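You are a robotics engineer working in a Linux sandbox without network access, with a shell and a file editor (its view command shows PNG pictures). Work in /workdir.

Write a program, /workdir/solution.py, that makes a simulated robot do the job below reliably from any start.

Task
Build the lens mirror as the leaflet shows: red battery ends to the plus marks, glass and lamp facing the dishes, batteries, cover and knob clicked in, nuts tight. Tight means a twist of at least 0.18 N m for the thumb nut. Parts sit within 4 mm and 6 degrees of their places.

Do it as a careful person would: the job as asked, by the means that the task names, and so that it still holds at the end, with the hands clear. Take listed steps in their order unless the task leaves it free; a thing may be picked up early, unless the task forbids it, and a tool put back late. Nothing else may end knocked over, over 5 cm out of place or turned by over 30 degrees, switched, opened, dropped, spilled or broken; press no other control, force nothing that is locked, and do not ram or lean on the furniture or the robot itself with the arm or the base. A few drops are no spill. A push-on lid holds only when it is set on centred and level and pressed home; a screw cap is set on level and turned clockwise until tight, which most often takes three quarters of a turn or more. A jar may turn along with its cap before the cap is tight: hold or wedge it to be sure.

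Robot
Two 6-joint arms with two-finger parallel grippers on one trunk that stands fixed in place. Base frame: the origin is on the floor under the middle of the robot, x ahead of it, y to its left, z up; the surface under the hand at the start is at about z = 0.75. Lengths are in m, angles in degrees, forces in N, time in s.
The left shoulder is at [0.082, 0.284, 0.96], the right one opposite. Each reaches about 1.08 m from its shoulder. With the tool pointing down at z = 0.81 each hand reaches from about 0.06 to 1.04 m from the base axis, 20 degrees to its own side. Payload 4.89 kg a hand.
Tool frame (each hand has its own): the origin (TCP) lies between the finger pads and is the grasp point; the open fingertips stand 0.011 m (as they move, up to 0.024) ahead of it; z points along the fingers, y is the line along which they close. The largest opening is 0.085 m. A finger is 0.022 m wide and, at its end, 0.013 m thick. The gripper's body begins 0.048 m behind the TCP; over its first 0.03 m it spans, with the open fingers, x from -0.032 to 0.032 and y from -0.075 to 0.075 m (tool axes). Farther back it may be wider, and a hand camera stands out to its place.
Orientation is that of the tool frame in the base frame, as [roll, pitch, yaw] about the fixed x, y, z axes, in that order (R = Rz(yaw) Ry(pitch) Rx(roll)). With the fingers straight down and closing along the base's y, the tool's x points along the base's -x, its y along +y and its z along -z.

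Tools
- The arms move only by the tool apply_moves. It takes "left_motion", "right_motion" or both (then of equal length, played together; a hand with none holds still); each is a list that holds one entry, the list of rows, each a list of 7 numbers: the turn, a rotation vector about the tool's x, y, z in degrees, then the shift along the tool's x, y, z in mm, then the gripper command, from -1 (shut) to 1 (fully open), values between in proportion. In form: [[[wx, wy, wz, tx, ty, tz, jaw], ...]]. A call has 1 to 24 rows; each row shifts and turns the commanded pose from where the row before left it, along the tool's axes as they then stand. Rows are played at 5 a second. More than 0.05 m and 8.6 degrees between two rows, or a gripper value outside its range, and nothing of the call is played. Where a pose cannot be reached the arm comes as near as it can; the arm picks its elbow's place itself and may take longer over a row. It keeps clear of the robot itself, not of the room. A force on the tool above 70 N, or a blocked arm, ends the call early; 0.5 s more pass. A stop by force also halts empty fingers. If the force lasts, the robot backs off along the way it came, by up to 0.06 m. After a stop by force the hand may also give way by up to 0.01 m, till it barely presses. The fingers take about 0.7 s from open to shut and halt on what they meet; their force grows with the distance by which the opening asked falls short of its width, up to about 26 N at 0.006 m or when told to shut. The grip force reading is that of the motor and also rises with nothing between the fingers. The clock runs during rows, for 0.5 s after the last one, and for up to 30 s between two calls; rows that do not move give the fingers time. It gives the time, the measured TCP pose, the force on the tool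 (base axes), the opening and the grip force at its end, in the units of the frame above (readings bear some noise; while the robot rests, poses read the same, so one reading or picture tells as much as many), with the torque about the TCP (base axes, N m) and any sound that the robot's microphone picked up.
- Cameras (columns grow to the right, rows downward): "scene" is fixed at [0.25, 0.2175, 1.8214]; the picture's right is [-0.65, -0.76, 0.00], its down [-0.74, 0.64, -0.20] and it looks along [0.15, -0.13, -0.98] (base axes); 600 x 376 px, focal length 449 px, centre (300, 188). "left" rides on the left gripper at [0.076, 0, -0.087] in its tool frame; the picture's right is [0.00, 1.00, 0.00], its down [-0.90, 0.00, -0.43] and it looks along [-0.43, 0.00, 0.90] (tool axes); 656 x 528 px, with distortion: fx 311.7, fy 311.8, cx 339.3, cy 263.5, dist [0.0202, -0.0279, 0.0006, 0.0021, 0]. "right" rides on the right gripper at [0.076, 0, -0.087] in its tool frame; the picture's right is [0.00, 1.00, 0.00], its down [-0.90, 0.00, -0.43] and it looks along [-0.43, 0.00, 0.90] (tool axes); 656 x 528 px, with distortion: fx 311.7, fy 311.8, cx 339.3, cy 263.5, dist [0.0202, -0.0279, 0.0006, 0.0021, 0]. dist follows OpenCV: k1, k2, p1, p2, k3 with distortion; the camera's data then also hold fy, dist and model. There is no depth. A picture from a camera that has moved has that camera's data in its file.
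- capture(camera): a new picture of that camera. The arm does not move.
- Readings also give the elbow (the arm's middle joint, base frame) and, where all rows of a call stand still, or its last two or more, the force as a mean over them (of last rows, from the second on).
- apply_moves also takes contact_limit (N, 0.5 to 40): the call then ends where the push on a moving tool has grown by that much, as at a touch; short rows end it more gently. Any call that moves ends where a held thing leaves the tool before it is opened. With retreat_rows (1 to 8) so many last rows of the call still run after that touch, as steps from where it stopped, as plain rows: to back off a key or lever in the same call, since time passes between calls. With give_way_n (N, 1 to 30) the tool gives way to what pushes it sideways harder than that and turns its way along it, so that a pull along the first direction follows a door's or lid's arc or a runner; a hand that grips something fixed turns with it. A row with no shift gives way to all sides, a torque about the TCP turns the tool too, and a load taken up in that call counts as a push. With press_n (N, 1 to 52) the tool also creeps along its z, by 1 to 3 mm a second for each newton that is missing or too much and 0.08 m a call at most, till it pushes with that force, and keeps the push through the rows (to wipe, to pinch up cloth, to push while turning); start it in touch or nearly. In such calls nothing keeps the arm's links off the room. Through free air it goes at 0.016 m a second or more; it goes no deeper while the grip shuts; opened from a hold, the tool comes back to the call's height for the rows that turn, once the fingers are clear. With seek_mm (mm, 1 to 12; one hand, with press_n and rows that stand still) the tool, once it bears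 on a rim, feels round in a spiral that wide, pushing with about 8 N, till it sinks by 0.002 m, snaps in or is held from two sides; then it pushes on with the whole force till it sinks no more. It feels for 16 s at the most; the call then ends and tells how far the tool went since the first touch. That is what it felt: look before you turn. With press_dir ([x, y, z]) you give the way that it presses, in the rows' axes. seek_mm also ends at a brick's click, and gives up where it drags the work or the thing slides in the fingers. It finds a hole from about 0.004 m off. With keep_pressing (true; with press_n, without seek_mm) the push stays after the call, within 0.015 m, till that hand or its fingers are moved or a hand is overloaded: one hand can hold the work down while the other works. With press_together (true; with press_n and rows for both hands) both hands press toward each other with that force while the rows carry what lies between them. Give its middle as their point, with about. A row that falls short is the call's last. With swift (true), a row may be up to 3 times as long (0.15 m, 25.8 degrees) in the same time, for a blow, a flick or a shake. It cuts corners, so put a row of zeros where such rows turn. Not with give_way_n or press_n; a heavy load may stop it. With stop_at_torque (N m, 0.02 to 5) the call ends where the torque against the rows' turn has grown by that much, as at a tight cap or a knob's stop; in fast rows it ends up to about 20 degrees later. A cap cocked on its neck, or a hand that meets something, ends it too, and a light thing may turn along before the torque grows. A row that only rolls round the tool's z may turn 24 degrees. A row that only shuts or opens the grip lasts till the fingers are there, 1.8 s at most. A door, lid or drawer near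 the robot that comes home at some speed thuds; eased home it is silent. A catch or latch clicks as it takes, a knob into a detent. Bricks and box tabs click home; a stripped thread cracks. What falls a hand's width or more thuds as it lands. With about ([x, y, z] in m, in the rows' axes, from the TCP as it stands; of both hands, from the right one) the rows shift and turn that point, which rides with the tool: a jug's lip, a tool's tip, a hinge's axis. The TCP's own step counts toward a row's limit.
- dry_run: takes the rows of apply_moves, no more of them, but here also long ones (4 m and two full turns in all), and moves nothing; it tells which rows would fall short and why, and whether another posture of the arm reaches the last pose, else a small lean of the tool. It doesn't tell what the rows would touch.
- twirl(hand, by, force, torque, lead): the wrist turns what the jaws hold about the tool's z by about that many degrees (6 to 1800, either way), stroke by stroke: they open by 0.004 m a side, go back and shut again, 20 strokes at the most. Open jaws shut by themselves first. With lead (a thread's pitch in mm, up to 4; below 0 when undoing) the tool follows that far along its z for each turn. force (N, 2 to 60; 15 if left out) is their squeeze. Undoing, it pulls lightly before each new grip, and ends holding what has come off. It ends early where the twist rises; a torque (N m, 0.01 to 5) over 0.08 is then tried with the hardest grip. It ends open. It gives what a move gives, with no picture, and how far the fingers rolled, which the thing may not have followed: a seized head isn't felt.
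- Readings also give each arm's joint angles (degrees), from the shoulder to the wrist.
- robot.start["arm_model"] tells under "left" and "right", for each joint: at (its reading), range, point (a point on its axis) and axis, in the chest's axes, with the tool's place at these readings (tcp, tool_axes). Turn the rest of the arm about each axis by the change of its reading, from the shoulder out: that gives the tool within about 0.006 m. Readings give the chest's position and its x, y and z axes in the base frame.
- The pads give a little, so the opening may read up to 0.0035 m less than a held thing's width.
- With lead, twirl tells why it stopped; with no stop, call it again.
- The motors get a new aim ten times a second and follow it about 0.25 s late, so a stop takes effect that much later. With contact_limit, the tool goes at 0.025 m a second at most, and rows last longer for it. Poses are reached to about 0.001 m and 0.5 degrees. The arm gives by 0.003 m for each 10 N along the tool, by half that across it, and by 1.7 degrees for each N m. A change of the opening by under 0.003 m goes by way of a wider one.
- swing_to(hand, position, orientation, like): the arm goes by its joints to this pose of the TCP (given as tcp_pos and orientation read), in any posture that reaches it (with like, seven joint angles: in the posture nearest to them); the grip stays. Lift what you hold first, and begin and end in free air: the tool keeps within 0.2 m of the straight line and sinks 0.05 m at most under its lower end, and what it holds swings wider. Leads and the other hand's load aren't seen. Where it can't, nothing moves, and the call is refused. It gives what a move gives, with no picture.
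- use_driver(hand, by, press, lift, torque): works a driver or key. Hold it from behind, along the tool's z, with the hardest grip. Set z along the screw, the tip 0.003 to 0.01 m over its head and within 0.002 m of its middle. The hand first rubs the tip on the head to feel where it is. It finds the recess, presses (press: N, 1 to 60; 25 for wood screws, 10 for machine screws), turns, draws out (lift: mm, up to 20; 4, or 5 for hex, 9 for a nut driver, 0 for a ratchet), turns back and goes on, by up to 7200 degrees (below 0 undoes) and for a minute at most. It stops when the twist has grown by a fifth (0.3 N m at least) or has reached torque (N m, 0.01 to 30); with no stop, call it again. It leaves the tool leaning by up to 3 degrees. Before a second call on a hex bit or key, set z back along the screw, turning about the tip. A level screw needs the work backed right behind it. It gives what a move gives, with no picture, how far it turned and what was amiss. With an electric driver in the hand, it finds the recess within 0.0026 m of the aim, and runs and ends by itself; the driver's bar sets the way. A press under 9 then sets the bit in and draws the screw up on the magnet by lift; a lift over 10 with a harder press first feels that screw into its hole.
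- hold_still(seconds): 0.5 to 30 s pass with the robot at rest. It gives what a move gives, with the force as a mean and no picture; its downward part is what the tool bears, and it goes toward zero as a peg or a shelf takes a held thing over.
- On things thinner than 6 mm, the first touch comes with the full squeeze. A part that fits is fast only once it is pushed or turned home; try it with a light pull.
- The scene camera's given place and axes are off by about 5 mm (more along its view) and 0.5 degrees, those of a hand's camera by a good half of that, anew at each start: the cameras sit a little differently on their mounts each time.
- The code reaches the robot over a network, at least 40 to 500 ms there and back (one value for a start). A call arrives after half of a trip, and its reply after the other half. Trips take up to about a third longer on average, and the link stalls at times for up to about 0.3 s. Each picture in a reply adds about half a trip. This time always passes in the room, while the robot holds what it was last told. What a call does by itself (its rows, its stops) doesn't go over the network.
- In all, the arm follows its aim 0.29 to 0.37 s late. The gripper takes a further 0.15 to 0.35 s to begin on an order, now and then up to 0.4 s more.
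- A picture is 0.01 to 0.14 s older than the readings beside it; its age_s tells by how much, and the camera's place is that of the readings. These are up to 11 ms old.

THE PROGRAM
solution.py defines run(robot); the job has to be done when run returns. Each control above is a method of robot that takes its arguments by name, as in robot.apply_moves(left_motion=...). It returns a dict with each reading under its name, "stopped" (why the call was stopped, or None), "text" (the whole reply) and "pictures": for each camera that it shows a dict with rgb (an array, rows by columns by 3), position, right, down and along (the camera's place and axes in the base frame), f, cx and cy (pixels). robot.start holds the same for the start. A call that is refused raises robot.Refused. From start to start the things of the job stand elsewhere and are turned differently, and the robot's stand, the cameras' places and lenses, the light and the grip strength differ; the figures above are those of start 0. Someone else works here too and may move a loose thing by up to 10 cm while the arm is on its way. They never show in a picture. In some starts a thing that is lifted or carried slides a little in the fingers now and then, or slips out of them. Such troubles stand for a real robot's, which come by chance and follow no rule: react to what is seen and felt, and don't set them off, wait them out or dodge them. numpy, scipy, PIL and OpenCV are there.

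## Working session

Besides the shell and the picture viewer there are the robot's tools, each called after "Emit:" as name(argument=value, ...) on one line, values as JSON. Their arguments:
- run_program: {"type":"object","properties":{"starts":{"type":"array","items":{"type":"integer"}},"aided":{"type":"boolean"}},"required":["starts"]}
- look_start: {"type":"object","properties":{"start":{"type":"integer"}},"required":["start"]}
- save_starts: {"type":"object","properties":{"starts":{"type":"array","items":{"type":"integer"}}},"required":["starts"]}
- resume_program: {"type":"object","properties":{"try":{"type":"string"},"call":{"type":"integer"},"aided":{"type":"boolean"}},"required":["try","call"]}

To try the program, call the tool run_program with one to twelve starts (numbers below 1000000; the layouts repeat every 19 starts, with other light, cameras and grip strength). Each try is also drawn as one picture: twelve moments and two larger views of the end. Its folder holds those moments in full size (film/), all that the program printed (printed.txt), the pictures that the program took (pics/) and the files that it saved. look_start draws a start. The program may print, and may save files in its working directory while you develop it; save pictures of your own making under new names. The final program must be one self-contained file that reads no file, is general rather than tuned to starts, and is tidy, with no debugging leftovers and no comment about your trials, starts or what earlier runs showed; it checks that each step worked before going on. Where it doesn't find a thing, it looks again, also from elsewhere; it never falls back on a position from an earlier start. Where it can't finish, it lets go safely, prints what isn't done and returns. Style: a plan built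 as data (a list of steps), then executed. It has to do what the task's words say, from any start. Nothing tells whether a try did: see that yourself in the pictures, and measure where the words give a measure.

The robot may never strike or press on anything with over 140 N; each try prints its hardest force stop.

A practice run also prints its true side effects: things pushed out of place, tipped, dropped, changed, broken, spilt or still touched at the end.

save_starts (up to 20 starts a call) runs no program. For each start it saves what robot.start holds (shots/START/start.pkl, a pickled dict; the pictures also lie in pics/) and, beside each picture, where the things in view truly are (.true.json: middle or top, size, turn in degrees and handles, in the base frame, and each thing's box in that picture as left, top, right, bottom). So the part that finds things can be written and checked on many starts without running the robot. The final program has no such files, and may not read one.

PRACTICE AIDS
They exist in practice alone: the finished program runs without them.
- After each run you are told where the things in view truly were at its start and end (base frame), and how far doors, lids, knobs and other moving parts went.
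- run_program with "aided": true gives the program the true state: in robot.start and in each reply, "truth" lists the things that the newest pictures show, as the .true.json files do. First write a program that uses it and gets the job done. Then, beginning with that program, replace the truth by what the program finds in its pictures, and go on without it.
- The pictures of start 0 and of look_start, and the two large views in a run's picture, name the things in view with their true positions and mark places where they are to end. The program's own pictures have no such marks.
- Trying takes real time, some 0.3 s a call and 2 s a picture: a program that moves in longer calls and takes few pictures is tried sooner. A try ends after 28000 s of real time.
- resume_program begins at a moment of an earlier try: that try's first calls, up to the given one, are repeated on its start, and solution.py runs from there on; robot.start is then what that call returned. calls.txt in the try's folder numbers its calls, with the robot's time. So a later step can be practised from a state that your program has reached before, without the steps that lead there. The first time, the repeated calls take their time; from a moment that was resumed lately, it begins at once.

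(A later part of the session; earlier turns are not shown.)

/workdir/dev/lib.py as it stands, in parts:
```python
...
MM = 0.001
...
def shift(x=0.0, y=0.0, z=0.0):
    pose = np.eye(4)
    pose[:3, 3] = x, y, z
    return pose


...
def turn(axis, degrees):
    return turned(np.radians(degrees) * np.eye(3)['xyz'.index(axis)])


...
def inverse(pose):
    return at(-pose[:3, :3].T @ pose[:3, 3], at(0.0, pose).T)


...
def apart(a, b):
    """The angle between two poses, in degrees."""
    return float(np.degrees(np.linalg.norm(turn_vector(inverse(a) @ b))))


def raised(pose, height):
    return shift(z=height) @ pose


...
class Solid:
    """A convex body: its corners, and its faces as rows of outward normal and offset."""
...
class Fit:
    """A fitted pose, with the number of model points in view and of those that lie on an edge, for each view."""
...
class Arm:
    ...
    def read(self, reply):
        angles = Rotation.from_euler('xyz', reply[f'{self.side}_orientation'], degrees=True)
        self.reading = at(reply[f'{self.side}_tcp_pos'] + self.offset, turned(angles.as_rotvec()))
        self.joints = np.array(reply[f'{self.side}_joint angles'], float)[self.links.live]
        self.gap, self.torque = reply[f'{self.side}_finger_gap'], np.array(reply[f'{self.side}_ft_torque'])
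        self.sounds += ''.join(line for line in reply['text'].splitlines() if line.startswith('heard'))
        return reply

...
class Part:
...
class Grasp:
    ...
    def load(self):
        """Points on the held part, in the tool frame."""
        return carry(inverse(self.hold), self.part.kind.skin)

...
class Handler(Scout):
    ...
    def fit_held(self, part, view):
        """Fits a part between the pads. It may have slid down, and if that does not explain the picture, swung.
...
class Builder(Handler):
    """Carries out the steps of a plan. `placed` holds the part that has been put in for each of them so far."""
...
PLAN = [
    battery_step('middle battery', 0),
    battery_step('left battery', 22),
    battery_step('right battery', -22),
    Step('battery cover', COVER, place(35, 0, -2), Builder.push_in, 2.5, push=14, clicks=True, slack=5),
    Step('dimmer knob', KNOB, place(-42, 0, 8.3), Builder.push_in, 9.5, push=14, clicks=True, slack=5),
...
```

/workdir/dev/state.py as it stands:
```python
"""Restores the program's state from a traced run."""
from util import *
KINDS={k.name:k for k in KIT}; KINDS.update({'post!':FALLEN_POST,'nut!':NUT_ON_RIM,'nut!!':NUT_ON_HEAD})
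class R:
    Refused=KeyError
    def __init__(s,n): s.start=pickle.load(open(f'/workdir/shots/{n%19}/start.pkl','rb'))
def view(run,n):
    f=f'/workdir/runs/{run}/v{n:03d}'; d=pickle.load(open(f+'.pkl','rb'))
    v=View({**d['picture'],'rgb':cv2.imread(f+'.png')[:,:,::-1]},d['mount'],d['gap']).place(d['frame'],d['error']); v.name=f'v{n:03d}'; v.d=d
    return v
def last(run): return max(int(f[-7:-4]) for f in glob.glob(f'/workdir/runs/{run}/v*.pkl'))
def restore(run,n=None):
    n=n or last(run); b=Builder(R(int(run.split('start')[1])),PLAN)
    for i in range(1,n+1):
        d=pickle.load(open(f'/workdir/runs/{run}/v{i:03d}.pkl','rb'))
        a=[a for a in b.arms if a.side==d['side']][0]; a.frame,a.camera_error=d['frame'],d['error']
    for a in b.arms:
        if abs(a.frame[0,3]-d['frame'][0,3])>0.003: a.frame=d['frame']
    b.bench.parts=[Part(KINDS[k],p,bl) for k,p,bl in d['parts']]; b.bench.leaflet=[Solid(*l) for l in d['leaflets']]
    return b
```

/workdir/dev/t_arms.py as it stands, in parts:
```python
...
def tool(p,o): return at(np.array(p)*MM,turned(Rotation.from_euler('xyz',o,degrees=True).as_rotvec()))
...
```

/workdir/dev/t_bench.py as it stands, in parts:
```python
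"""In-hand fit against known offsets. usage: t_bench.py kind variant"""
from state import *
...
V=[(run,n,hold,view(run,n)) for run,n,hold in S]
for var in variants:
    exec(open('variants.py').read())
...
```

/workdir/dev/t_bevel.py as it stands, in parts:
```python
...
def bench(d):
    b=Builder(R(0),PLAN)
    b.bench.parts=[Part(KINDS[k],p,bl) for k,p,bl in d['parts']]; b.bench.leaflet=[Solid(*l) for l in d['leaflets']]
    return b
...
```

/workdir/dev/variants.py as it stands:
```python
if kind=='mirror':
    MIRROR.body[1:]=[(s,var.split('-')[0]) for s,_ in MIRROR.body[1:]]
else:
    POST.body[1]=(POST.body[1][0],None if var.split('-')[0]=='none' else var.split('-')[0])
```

```bash
cd /workdir/dev; python - <<'E'
s=open('t_bench.py').read()
i=s.index("for var in variants:")
s=s[:i]+'''
var=variants[0]; exec(open('variants.py').read())
LOG=[]
def spy(fits):
    LOG.append(list(fits)); return max(fits,key=lambda f:f.score)
orig=lib.likeliest
out=[]
for name,dz,sw in (('none',0,0),('z5',5,0),('z9',9,0),('z14',14,0),('s5',0,5)):
    for i,(run,n,hold,v) in enumerate(V):
        if name!='none' and i%2: continue
        d=v.d; b=Builder(R(0),PLAN)
        b.bench.parts=[Part(KINDS[k],p,bl) for k,p,bl in d['parts']]; b.bench.leaflet=[Solid(*l) for l in d['leaflets']]
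        part=b.bench.parts[d['held'][0]]; true=v.tool@inverse(hold)
        tips=v.tool@shift(z=0.016)
        part.pose=raised(tips@turn('y',sw*(1 if i%4 else -1))@inverse(tips)@true,dz*MM)
        LOG.clear()
        def spy(fits):
            LOG.append(list(fits)); f=copy.copy(fits[0]); f.matched=f.seen; return f
        lib.likeliest=spy; b.fit_held(part,v)
        out.append((name,run[-2:]+'/%d'%n,true,[(f.pose,f.seen.sum(),f.matched.sum()) for f in LOG[0]]))
pickle.dump(out,open(f'/workdir/tmp/bench_{kind}.pkl','wb'))
'''
open('t_bench2.py','w').write(s)
E
export OMP_NUM_THREADS=1; timeout 560 python t_bench2.py mirror any > ../tmp/o1.txt 2>&1 & timeout 560 python t_bench2.py post any > ../tmp/o2.txt 2>&1; wait; cat ../tmp/o1.txt ../tmp/o2.txt
cat > t_bench3.py <<'E'
from util import *
for kind in ('post','mirror'):
    O=pickle.load(open(f'../tmp/bench_{kind}.pkl','rb'))
    for gain,ratio in ((1e9,0),(10,0.6),(10,0.7),(10,0.8),(10,1),(20,0.8),(20,1),(0,1)):
        line=f'{kind} {gain} {ratio}: '
        for name in ('none','z5','z9','z14','s5'):
            E=[]
            for nm,k,true,F in O:
                if nm!=name: continue
                F=[Fit(p,np.array([s]),np.array([m])) for p,s,m in F]
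                first,best=F[0],max(F,key=lambda f:f.score)
                f=best if best.score>first.score+gain and 1-best.share<ratio*(1-first.share) else first
                tip=np.array([0,0,0]) if kind=='post' else np.zeros(3)
                e=(f.pose-true)[:3,3]*1e3; E.append((np.hypot(*e[:2]),abs(e[2]),apart(f.pose,true)))
            E=np.array(E); line+=f' | {name} lat>2:{(E[:,0]>2).sum()} z>4:{(E[:,1]>4).sum()} ang>3:{(E[:,2]>3).sum()} /{len(E)}'
        print(line)
E
python t_bench3.py
```

```text
post 1000000000.0 0:  | none lat>2:3 z>4:0 ang>3:0 /66 | z5 lat>2:8 z>4:33 ang>3:0 /33 | z9 lat>2:6 z>4:33 ang>3:0 /33 | z14 lat>2:2 z>4:33 ang>3:0 /33 | s5 lat>2:25 z>4:0 ang>3:1 /33
post 10 0.6:  | none lat>2:3 z>4:0 ang>3:0 /66 | z5 lat>2:8 z>4:29 ang>3:0 /33 | z9 lat>2:4 z>4:16 ang>3:0 /33 | z14 lat>2:1 z>4:3 ang>3:0 /33 | s5 lat>2:17 z>4:0 ang>3:0 /33
post 10 0.7:  | none lat>2:3 z>4:1 ang>3:0 /66 | z5 lat>2:3 z>4:16 ang>3:0 /33 | z9 lat>2:3 z>4:5 ang>3:0 /33 | z14 lat>2:1 z>4:1 ang>3:0 /33 | s5 lat>2:7 z>4:0 ang>3:0 /33
post 10 0.8:  | none lat>2:3 z>4:1 ang>3:0 /66 | z5 lat>2:4 z>4:8 ang>3:0 /33 | z9 lat>2:1 z>4:1 ang>3:0 /33 | z14 lat>2:1 z>4:0 ang>3:0 /33 | s5 lat>2:4 z>4:0 ang>3:0 /33
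post 10 1:  | none lat>2:3 z>4:1 ang>3:0 /66 | z5 lat>2:1 z>4:3 ang>3:0 /33 | z9 lat>2:1 z>4:1 ang>3:0 /33 | z14 lat>2:1 z>4:0 ang>3:0 /33 | s5 lat>2:2 z>4:0 ang>3:0 /33
post 20 0.8:  | none lat>2:3 z>4:1 ang>3:0 /66 | z5 lat>2:4 z>4:10 ang>3:0 /33 | z9 lat>2:1 z>4:1 ang>3:0 /33 | z14 lat>2:1 z>4:0 ang>3:0 /33 | s5 lat>2:4 z>4:0 ang>3:0 /33
post 20 1:  | none lat>2:3 z>4:1 ang>3:0 /66 | z5 lat>2:3 z>4:8 ang>3:0 /33 | z9 lat>2:1 z>4:1 ang>3:0 /33 | z14 lat>2:1 z>4:0 ang>3:0 /33 | s5 lat>2:4 z>4:0 ang>3:0 /33
post 0 1:  | none lat>2:3 z>4:1 ang>3:0 /66 | z5 lat>2:1 z>4:1 ang>3:0 /33 | z9 lat>2:1 z>4:1 ang>3:0 /33 | z14 lat>2:1 z>4:0 ang>3:0 /33 | s5 lat>2:2 z>4:0 ang>3:0 /33
mirror 1000000000.0 0:  | none lat>2:0 z>4:0 ang>3:0 /66 | z5 lat>2:0 z>4:33 ang>3:0 /33 | z9 lat>2:0 z>4:33 ang>3:0 /33 | z14 lat>2:0 z>4:33 ang>3:0 /33 | s5 lat>2:14 z>4:0 ang>3:33 /33
mirror 10 0.6:  | none lat>2:1 z>4:3 ang>3:0 /66 | z5 lat>2:1 z>4:11 ang>3:3 /33 | z9 lat>2:1 z>4:6 ang>3:3 /33 | z14 lat>2:0 z>4:2 ang>3:1 /33 | s5 lat>2:11 z>4:1 ang>3:24 /33
mirror 10 0.7:  | none lat>2:1 z>4:3 ang>3:0 /66 | z5 lat>2:1 z>4:6 ang>3:3 /33 | z9 lat>2:1 z>4:6 ang>3:3 /33 | z14 lat>2:0 z>4:2 ang>3:1 /33 | s5 lat>2:9 z>4:1 ang>3:20 /33
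mirror 10 0.8:  | none lat>2:1 z>4:4 ang>3:0 /66 | z5 lat>2:1 z>4:6 ang>3:3 /33 | z9 lat>2:1 z>4:6 ang>3:3 /33 | z14 lat>2:0 z>4:2 ang>3:1 /33 | s5 lat>2:8 z>4:1 ang>3:15 /33
mirror 10 1:  | none lat>2:2 z>4:7 ang>3:1 /66 | z5 lat>2:1 z>4:6 ang>3:3 /33 | z9 lat>2:1 z>4:6 ang>3:3 /33 | z14 lat>2:0 z>4:2 ang>3:1 /33 | s5 lat>2:8 z>4:1 ang>3:13 /33
mirror 20 0.8:  | none lat>2:1 z>4:3 ang>3:0 /66 | z5 lat>2:1 z>4:8 ang>3:3 /33 | z9 lat>2:1 z>4:6 ang>3:3 /33 | z14 lat>2:0 z>4:2 ang>3:1 /33 | s5 lat>2:9 z>4:1 ang>3:17 /33
mirror 20 1:  | none lat>2:1 z>4:3 ang>3:0 /66 | z5 lat>2:1 z>4:8 ang>3:3 /33 | z9 lat>2:1 z>4:6 ang>3:3 /33 | z14 lat>2:0 z>4:2 ang>3:1 /33 | s5 lat>2:9 z>4:1 ang>3:17 /33
mirror 0 1:  | none lat>2:2 z>4:7 ang>3:2 /66 | z5 lat>2:1 z>4:6 ang>3:3 /33 | z9 lat>2:1 z>4:6 ang>3:3 /33 | z14 lat>2:0 z>4:2 ang>3:1 /33 | s5 lat>2:5 z>4:1 ang>3:9 /33
```

```bash
cd /workdir; ls; wc -l src/*.py; cat src/b1_parts.py
```

```text
backup
dev
pics
runs
shots
solution.py
src
start0
tmp
   190 src/a_geometry.py
   158 src/b1_parts.py
    47 src/b2_hand.py
   236 src/c_vision.py
   267 src/d_search.py
   213 src/e_arm.py
   311 src/f_bench.py
   752 src/g_build.py
  2174 total
# ---------------------------------------------------------------------------------------------------------------
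# The kit. Sizes are in mm; each part's frame lies as the foot's does once the part is built in: x points from
# the dishes to the batteries, z up, and the foot's origin is the middle of its top.
# ---------------------------------------------------------------------------------------------------------------

ALONG_X = turn('y', 90)
ALONG_Y = turn('x', -90)
HALF_TURN = turn('z', 180)
EITHER_WAY = (np.eye(4), HALF_TURN)
SPINS = tuple(turn('z', angle) for angle in range(0, 360, 15))
BOARD_TOP, TABLE_TOP = -27.5 * MM, -33.5 * MM


@dataclass
class Grip:
    """A way to hold a part from above, closing along its y (or its x), with the fingertips at the height `tips`.

    The hand may slide across the line of closing, lean about it (degrees) and stay a little higher.
    """
    width: float
    tips: float
    along_x: bool = False
    middle: float = 0.0
    slides: tuple = (0,)
    leans: tuple = (0, 12, -12, 24, -24, 36, -36, 48, -48)
    lifts: tuple = (0, 1.5, 3)
    builds: bool = True


@dataclass(eq=False)
class Kind:
    """A kind of part, as the cameras and the fingers meet it.

    body: its solids, each with the tone (see View.tone) in which it stands out, or None if it does not.
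    marks: closed lines on it, each with the tone that is stronger inside of it.
    grips: the ways to hold it. Those that do not build only serve to lay it somewhere else.
    twins: the turns about z that leave it the same.
    rolls: whether it is round about x.
    lookalikes: the turns about z by which it may be mistaken at first sight.
    tell: a tone, and points of which one has it; they help to tell the part from its lookalikes.
    racks: the places in which it stands on the board, if it does not lie about.
    righted: for a part that has fallen over, its proper kind, and the pose in that one's frame in which it is let go.
    details: marks that show only from close by.
    """
    name: str
    body: list
    marks: list = field(default_factory=list)
    grips: list = field(default_factory=list)
    twins: tuple = (np.eye(4),)
    rolls: bool = False
    lookalikes: tuple = (np.eye(4),)
    tell: tuple = ()
    racks: tuple = ()
    righted: tuple = ()
    details: tuple = ()

    @property
    def proper(self):
        """The kind that it is when it has not fallen over."""
        return self.righted[0] if self.righted else self

    def solids(self, pose):
        return [solid.moved(pose) for solid, _ in self.body]

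    def corners(self, pose=np.eye(4)):
        return carry(pose, np.vstack([solid.corners for solid, _ in self.body]))

    def skin(self):
        return np.vstack([solid.skin(6 * MM) for solid, _ in self.body])

    def upright(self, pose):
        """The same pose, with the z axis of a part that rolls turned as far up as it goes."""
        return pose @ turn('x', np.degrees(np.arctan2(-pose[2, 1], pose[2, 2]))) if self.rolls else pose


def place(x, y, z, yaw=0):
    return shift(x * MM, y * MM, z * MM) @ turn('z', yaw)


def dish(colour):
    return Kind(f'{colour} dish', [(prism(circle(18.7), -7.6, 7.4), colour)], [(loop(circle(16.6), 7.4), 'dark')],
                [Grip(38, -0.5)], SPINS)


FOOT_SOLIDS = [prism(rectangle(-69, 8, -92, 92, 14), -27.5, 0), box(62, 69, -60, 60, -27.5, 0),
               prism(rectangle(-69, 69, 37, 92, 14), -27.5, 0), prism(rectangle(-69, 69, -92, -37, 14), -27.5, 0),
               box(8, 62, -37, 37, -27.5, -12)]
FOOT = Kind('foot', [(prism(rectangle(-69, 69, -92, 92, 14), -27.5, 0), None)],
            [(loop(circle(23.4, -42, 48), 0), 'blue'), (loop(circle(23.4, -42, -48), 0), 'teal'),
             (loop(rectangle(-14.3, 6.3, 62.7, 81.3), 0), 'dark'),
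             (loop(rectangle(-14.3, 6.3, -81.3, -62.7), 0), 'dark'),
             (loop(rectangle(7.9, 62, -37.1, 37.1), 0), 'dark')])
BATTERY = Kind('battery', [(prism(circle(6.8, sides=32), -24, 24, ALONG_X), 'warm')],
               [(loop(circle(6.85, sides=32), 11.7, ALONG_X), 'any')],
               [Grip(14, -3.5, slides=(0, 6, -6, 12, -12), lifts=(0, 1.5)),
                Grip(14, -3.5, slides=(18, -18, 24, -24), lifts=(0, 1.5), builds=False),
                Grip(50, -3.5, along_x=True, slides=(0, 6, -6), builds=False)],
               rolls=True, lookalikes=EITHER_WAY, tell=('red', (18, 0, 0)))
COVER = Kind('cover', [(box(-30, 30, -40, 40, 2.3, 4), 'grey'), (box(-15, 15, -5.5, 5.5, 4, 15.2), None),
                       (box(-26, 26, -36, 36, 0, 2.3), None)],
             [(loop(rectangle(-14.7, 14.7, -5.3, 5.3), 15.2), 'light')],
             [Grip(12, 6.5), Grip(30, 6.5, along_x=True)], EITHER_WAY)
KNOB = Kind('knob', [(prism(circle(10.9), -7.2, 6.4), 'warm')], [], [Grip(22, -3.5)], SPINS)
BLUE_DISH, GREEN_DISH = dish('blue'), dish('green')
POST = Kind('post', [(prism(rectangle(-10, 10, -9, 9, 1.8), 0, 161.5), 'teal'),
                     (prism(circle(3, 0, 4, 12), 161.5, 187), None)],
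            [(loop(rectangle(-4.5, 4.5, -161.5, -85), -9, ALONG_Y), 'dark')],
            [Grip(20, 125, along_x=True, leans=(0, 12, -12))],
            lookalikes=EITHER_WAY, racks=(place(95, 185, -23.5), place(95, 255, -23.5)))
MIRROR = Kind('mirror', [(bevelled((59.4, 4.2), (55.7, 6.1), ALONG_X), 'any'),
                         *((box(-4.3, 3.5, 59.4 * side, 70.2 * side, -10.2, 10.2), 'any') for side in (1, -1))],
              [(loop(circle(54, sides=72), -6.1, ALONG_X), 'any')],
              [Grip(12, 21, along_x=True, leans=(0, 12, -12))],
              lookalikes=EITHER_WAY, racks=(place(95, -212, 35.7),))
BAR = Kind('lamp bar', [(prism(rectangle(-13, 13, -88, 88, 6), -6.8, 6.7), 'teal'),
                        (box(-16.8, -13, -57.2, 57.2, -5, 4.4), 'light')],
           [(loop(circle(4.3, 0, y), 6.7), 'dark') for y in (-76, 76)],
           [Grip(30, -4.5, along_x=True, middle=-2, slides=(0, 15, -15, 30, -30), lifts=(0, 1.5, 3, 4.5, 6)),
            Grip(30, -3, along_x=True, middle=-2, slides=(45, -45, 60, -60), builds=False)],
           lookalikes=EITHER_WAY, tell=('warm', (-15, 0, 2)))
NUT = Kind('nut', [(prism(circle(12.8), -3, 6.4), 'dark'), (prism(circle(8, sides=16), -7, -3), None)],
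           [(loop(circle(3.2), 6.4), 'dark')], [Grip(25.5, -3.5)], SPINS, details=((loop(circle(12.6), 6.4), 'any'),))

# Parts that have slipped from the fingers and fallen over. The hand leans far to take them, and far the other way
# to set them down. A nut that lies on its head is turned only so far that it topples on to its collar.
X_UP = turn('y', -90)
FALLEN_POST = Kind('post', [(prism(rectangle(-9.5, 9.5, -9.5, 9.5, 1.8), -80.7, 80.7, ALONG_X), 'teal'),
                            (prism(circle(7, sides=8), 80.7, 106.2, ALONG_X), None)], [],
                   [Grip(19, -8, slides=(10, -5, 25), leans=(48, 36, 60)),
                    Grip(19, -11, slides=(60,), leans=(90, 78, 66)),
                    Grip(19, -7, slides=(0, 20, -20, 40, -40), builds=False)],
                   lookalikes=EITHER_WAY, tell=('dark', (95, 4, 0), (95, -4, 0), (95, 0, 4), (95, 0, -4)),
                   righted=(POST, place(0, 0, 80.7) @ X_UP))
NUT_ON_RIM = Kind('nut', [(prism(circle(12.8), -3, 6.4, ALONG_X), 'dark'),
                          (prism(circle(8, sides=16), -7, -3, ALONG_X), 'dark')], [],
                  [Grip(25.5, -11, slides=(10.5,), leans=(50, 56)), Grip(25.5, -6, slides=(2,), builds=False)],
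                  rolls=True, lookalikes=(np.eye(4), place(3.4, 0, 0, 180)), righted=(NUT, X_UP))
NUT_ON_HEAD = Kind('nut', [NUT.body[0], (prism(circle(8, sides=16), 6.4, 10.4), None)], [],
                   [Grip(25.5, -1.5, slides=(-2,), leans=(-48, -44)), Grip(25.5, -1, builds=False)], SPINS,
                   righted=(NUT, place(0, 0, 15.5) @ turn('y', 108)))

BOARD = box(-118, 138, -308, 308, -33.5, -27.5)
TABLE = box(-1000, 1000, -1500, 1500, -100, -33.5)
LEAFLET_AT_NEAREST = box(0, 20, -400, 400, 0, 310, place(200, 0, -33.5) @ turn('y', 26))
KNOB_SHAFT = prism(circle(3, -42, 0, 12), 0, 10)
BOARD_FITTINGS = [prism(rectangle(77, 113, 164, 276, 4), -27.5, -2),
                  prism(rectangle(82, 108, -260, -164, 4), -27.5, -9.5),
                  *(box(x - 3, x + 3, y - 11, y + 11, -27.5, -17) for x in (-89, -53) for y in (187, 231, 275))]


def ground(points):
    """The height of the foot, the board or the table under the points."""
    solids = FOOT_SOLIDS + [BOARD]
    over = [((points[..., :2] > solid.low[:2]) & (points[..., :2] < solid.high[:2])).all(-1) for solid in solids]
    return np.select(over, [solid.high[2] for solid in solids], TABLE_TOP)
```

```bash
cd /workdir; cat src/b2_hand.py; diff -r backup/src_020 src
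```

```text
# ---------------------------------------------------------------------------------------------------------------
# The hand's shape, in the tool frame
# ---------------------------------------------------------------------------------------------------------------

WIDEST = 85 * MM
POINTING_DOWN = turn('y', 180)
LINK_RADIUS = 65 * MM
BODY = [box(-24, 24, -30, 30, -70, -48), prism(circle(38, sides=16), -200, -70),
        box(-53, -28, -19, 19, -119, -82), box(36, 97, -17, 17, -125, -83)]


def tip_reach(gap):
    """How far the fingertips stand ahead of the TCP: they swing forward as they close."""
    return np.sqrt(0.0571 ** 2 - (gap / 2 - 0.0049) ** 2) - 0.033


def finger_solids(gap):
    """Both fingers (pad, knuckle, inner and outer link), and the palm."""
    half, tip = gap / 2 / MM, tip_reach(gap) / MM
    solids = []
    for side in (1, -1):
        solids += [box(-11, 11, side * half, side * (half + 13), tip - 38, tip),
                   box(-20, 20, side * (half + 1), side * (half + 32), tip - 60, tip - 36),
                   box(-20, 20, side * 8, side * 60, -95, tip - 60),
                   box(-20, 20, side * 58, side * 75, -93, -33)]
    return solids + [box(-32, 32, -42, 42, -110, -66)]


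@functools.cache
def hand_balls(gap):
    """Points on the hand, and the room that each needs: little at the fingertips, more further up."""
    solids = finger_solids(gap)[:-1] + BODY
    points = np.vstack([solid.skin(5 * MM if solid.high[2] > -0.02 else 9 * MM) for solid in solids])
    return points, np.interp(tip_reach(gap) - points[:, 2], [0.015, 0.06, 0.1], [0.0, 3 * MM, 6 * MM])


def holds(kind):
    """All the ways to hold a kind of part: (the grip, the tool's pose in the part's frame, how awkward it is)."""
    spins = SPINS if kind.twins is SPINS else EITHER_WAY
    for rank, grip in enumerate(kind.grips):
        for lean, slide, spin, lift in itertools.product(grip.leans, grip.slides, spins, grip.lifts):
            dip = 11 * np.sin(np.radians(lean))
            tips = place(slide - dip, 0, grip.tips + lift + abs(dip)) @ turn('y', lean) @ POINTING_DOWN
            tool = place(grip.middle, 0, 0, 90 * grip.along_x) @ spin @ tips @ shift(z=-tip_reach(grip.width * MM))
            yield grip, tool, 0.4 * rank + (lean / 24) ** 2 + 0.025 * abs(lean) + 0.02 * abs(slide) + lift


diff -r backup/src_020/a_geometry.py src/a_geometry.py
172a173,178
> def bevelled(rim, face, frame):
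>     """A disc round the z axis of a frame. Its rim and its faces are each given as radius and half thickness, in mm."""
>     corners = [loop(circle(radius, sides=72), side * half) for side in (-1, 1) for radius, half in (rim, face)]
>     return Solid(np.vstack(corners), prism(circle(rim[0]), -face[1], face[1]).faces).moved(frame)
> 
> 
diff -r backup/src_020/b1_parts.py src/b1_parts.py
111,113c111,113
< MIRROR = Kind('mirror', [(prism(circle(59.4, sides=72), -5.8, 5.8, ALONG_X), 'any'),
<                          (box(-4, 4, 59.4, 70, -10.4, 10.4), 'dark'), (box(-4, 4, -70, -59.4, -10.4, 10.4), 'dark')],
<               [(loop(circle(54, sides=72), -5.8, ALONG_X), 'any')],
---
> MIRROR = Kind('mirror', [(bevelled((59.4, 4.2), (55.7, 6.1), ALONG_X), 'any'),
>                          *((box(-4.3, 3.5, 59.4 * side, 70.2 * side, -10.2, 10.2), 'any') for side in (1, -1))],
>               [(loop(circle(54, sides=72), -6.1, ALONG_X), 'any')],
diff -r backup/src_020/f_bench.py src/f_bench.py
51a52,62
>     @property
>     def leeway(self):
>         """The room to leave under a tall part, which may slide far down before it is out of the fingers."""
>         overlap = self.part.kind.corners()[:, 2].max() - carry(self.hold, tip_reach(self.grip.width * MM) * UP)[2]
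>         return np.clip(overlap - 12 * MM, 0.0, 25 * MM)
> 
>     @property
>     def low_load(self):
>         """The load, slid down by the leeway."""
>         return carry(inverse(raised(self.hold, self.leeway)), self.part.kind.skin)
> 
236,237c247,248
<         obstacles = self.obstacles(grasp.part)
<         low = raised(goal, 13 * MM - carry(goal, grasp.load)[:, 2].min())
---
>         obstacles, load = self.obstacles(grasp.part), grasp.low_load
>         low = raised(goal, 13 * MM - carry(goal, load)[:, 2].min())
241c252
<             yield 5 * self.burden(grasp.arm, tool, grasp.grip.width * MM, obstacles, grasp.load)
---
>             yield 5 * self.burden(grasp.arm, tool, grasp.grip.width * MM, obstacles, load)
253c264
<         load = grasp.load if grasp else NO_LOAD
---
>         load, low_load = (grasp.load, grasp.low_load) if grasp else (NO_LOAD, NO_LOAD)
256c267
<         def passes(tools, joints, margin):
---
>         def passes(tools, joints, held, margin):
260c271
<                 if joints is None or (self.gaps(arm, tool, joints, gap, obstacles, load) < margin).any():
---
>                 if joints is None or (self.gaps(arm, tool, joints, gap, obstacles, held) < margin).any():
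264c275
<         lowest = np.r_[load, [[0, 0, tip_reach(gap)]]]
---
>         lowest = np.r_[low_load, [[0, 0, tip_reach(gap)]]]
275c286
<                 joints = passes(sweep(first, last, np.linspace(0, 1, count), spin, bend), arm.joints, 9 * MM)
---
>                 joints = passes(sweep(first, last, np.linspace(0, 1, count), spin, bend), arm.joints, low_load, 9 * MM)
277c288
<                 if joints is not None and passes(down, joints, 0.0) is not None:
---
>                 if joints is not None and passes(down, joints, load, 0.0) is not None:
diff -r backup/src_020/g_build.py src/g_build.py
298c298,301
<         """Fits a part between the pads. It may have slid down, and if that does not explain the picture, swung."""
---
>         """Fits a part between the pads. It may have slid down, and if that does not explain the picture, swung.
> 
>         The further it has slid, the more play it has.
>         """
305,310c308,314
<         for swings in ((0,), (10, -10, 20, -20)):
<             guesses = [pads @ turn('y', swing) @ inverse(pads) @ place(0, 0, -drop)
<                        for swing in swings for drop in np.arange(0, min(overlap - 4, 37), 6)]
<             fits += [self.refit(part, [view], (2.5, 0.3, 6, 0.4, 12, 0.7), (12, 8, 5, 3, 2, 1.5), pads, guess)
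<                      for guess in guesses]
<             if likeliest(fits).share > 0.6:
---
>         for swings in ((0,), (10, -10, 20, -20, 30, -30, 40, -40)[:8 if overlap > 25 else 4]):
>             for swing, drop in itertools.product(swings, np.arange(0, min(overlap - 4, 37), 6)):
>                 guess, play = pads @ turn('y', swing) @ inverse(pads) @ place(0, 0, -drop), 1 if drop < 30 else 3
>                 doubt = (2.5, 0.3 * play, 6, 0.4 * play, 12, 0.7 * play)
>                 fits.append(self.refit(part, [view], doubt, (12, 8, 5, 3, 2, 1.5), pads, guess))
>             found = likeliest(fits)
>             if found.share > (0.6 if found is fits[0] else 0.75):
312c316
<         return likeliest(fits)
---
>         return found
362c366
<             seat = self.carry_over(seats, height + 15 * MM, release)
---
>             seat = self.carry_over(seats, height + 15 * MM + self.grasp.leeway, release)
```

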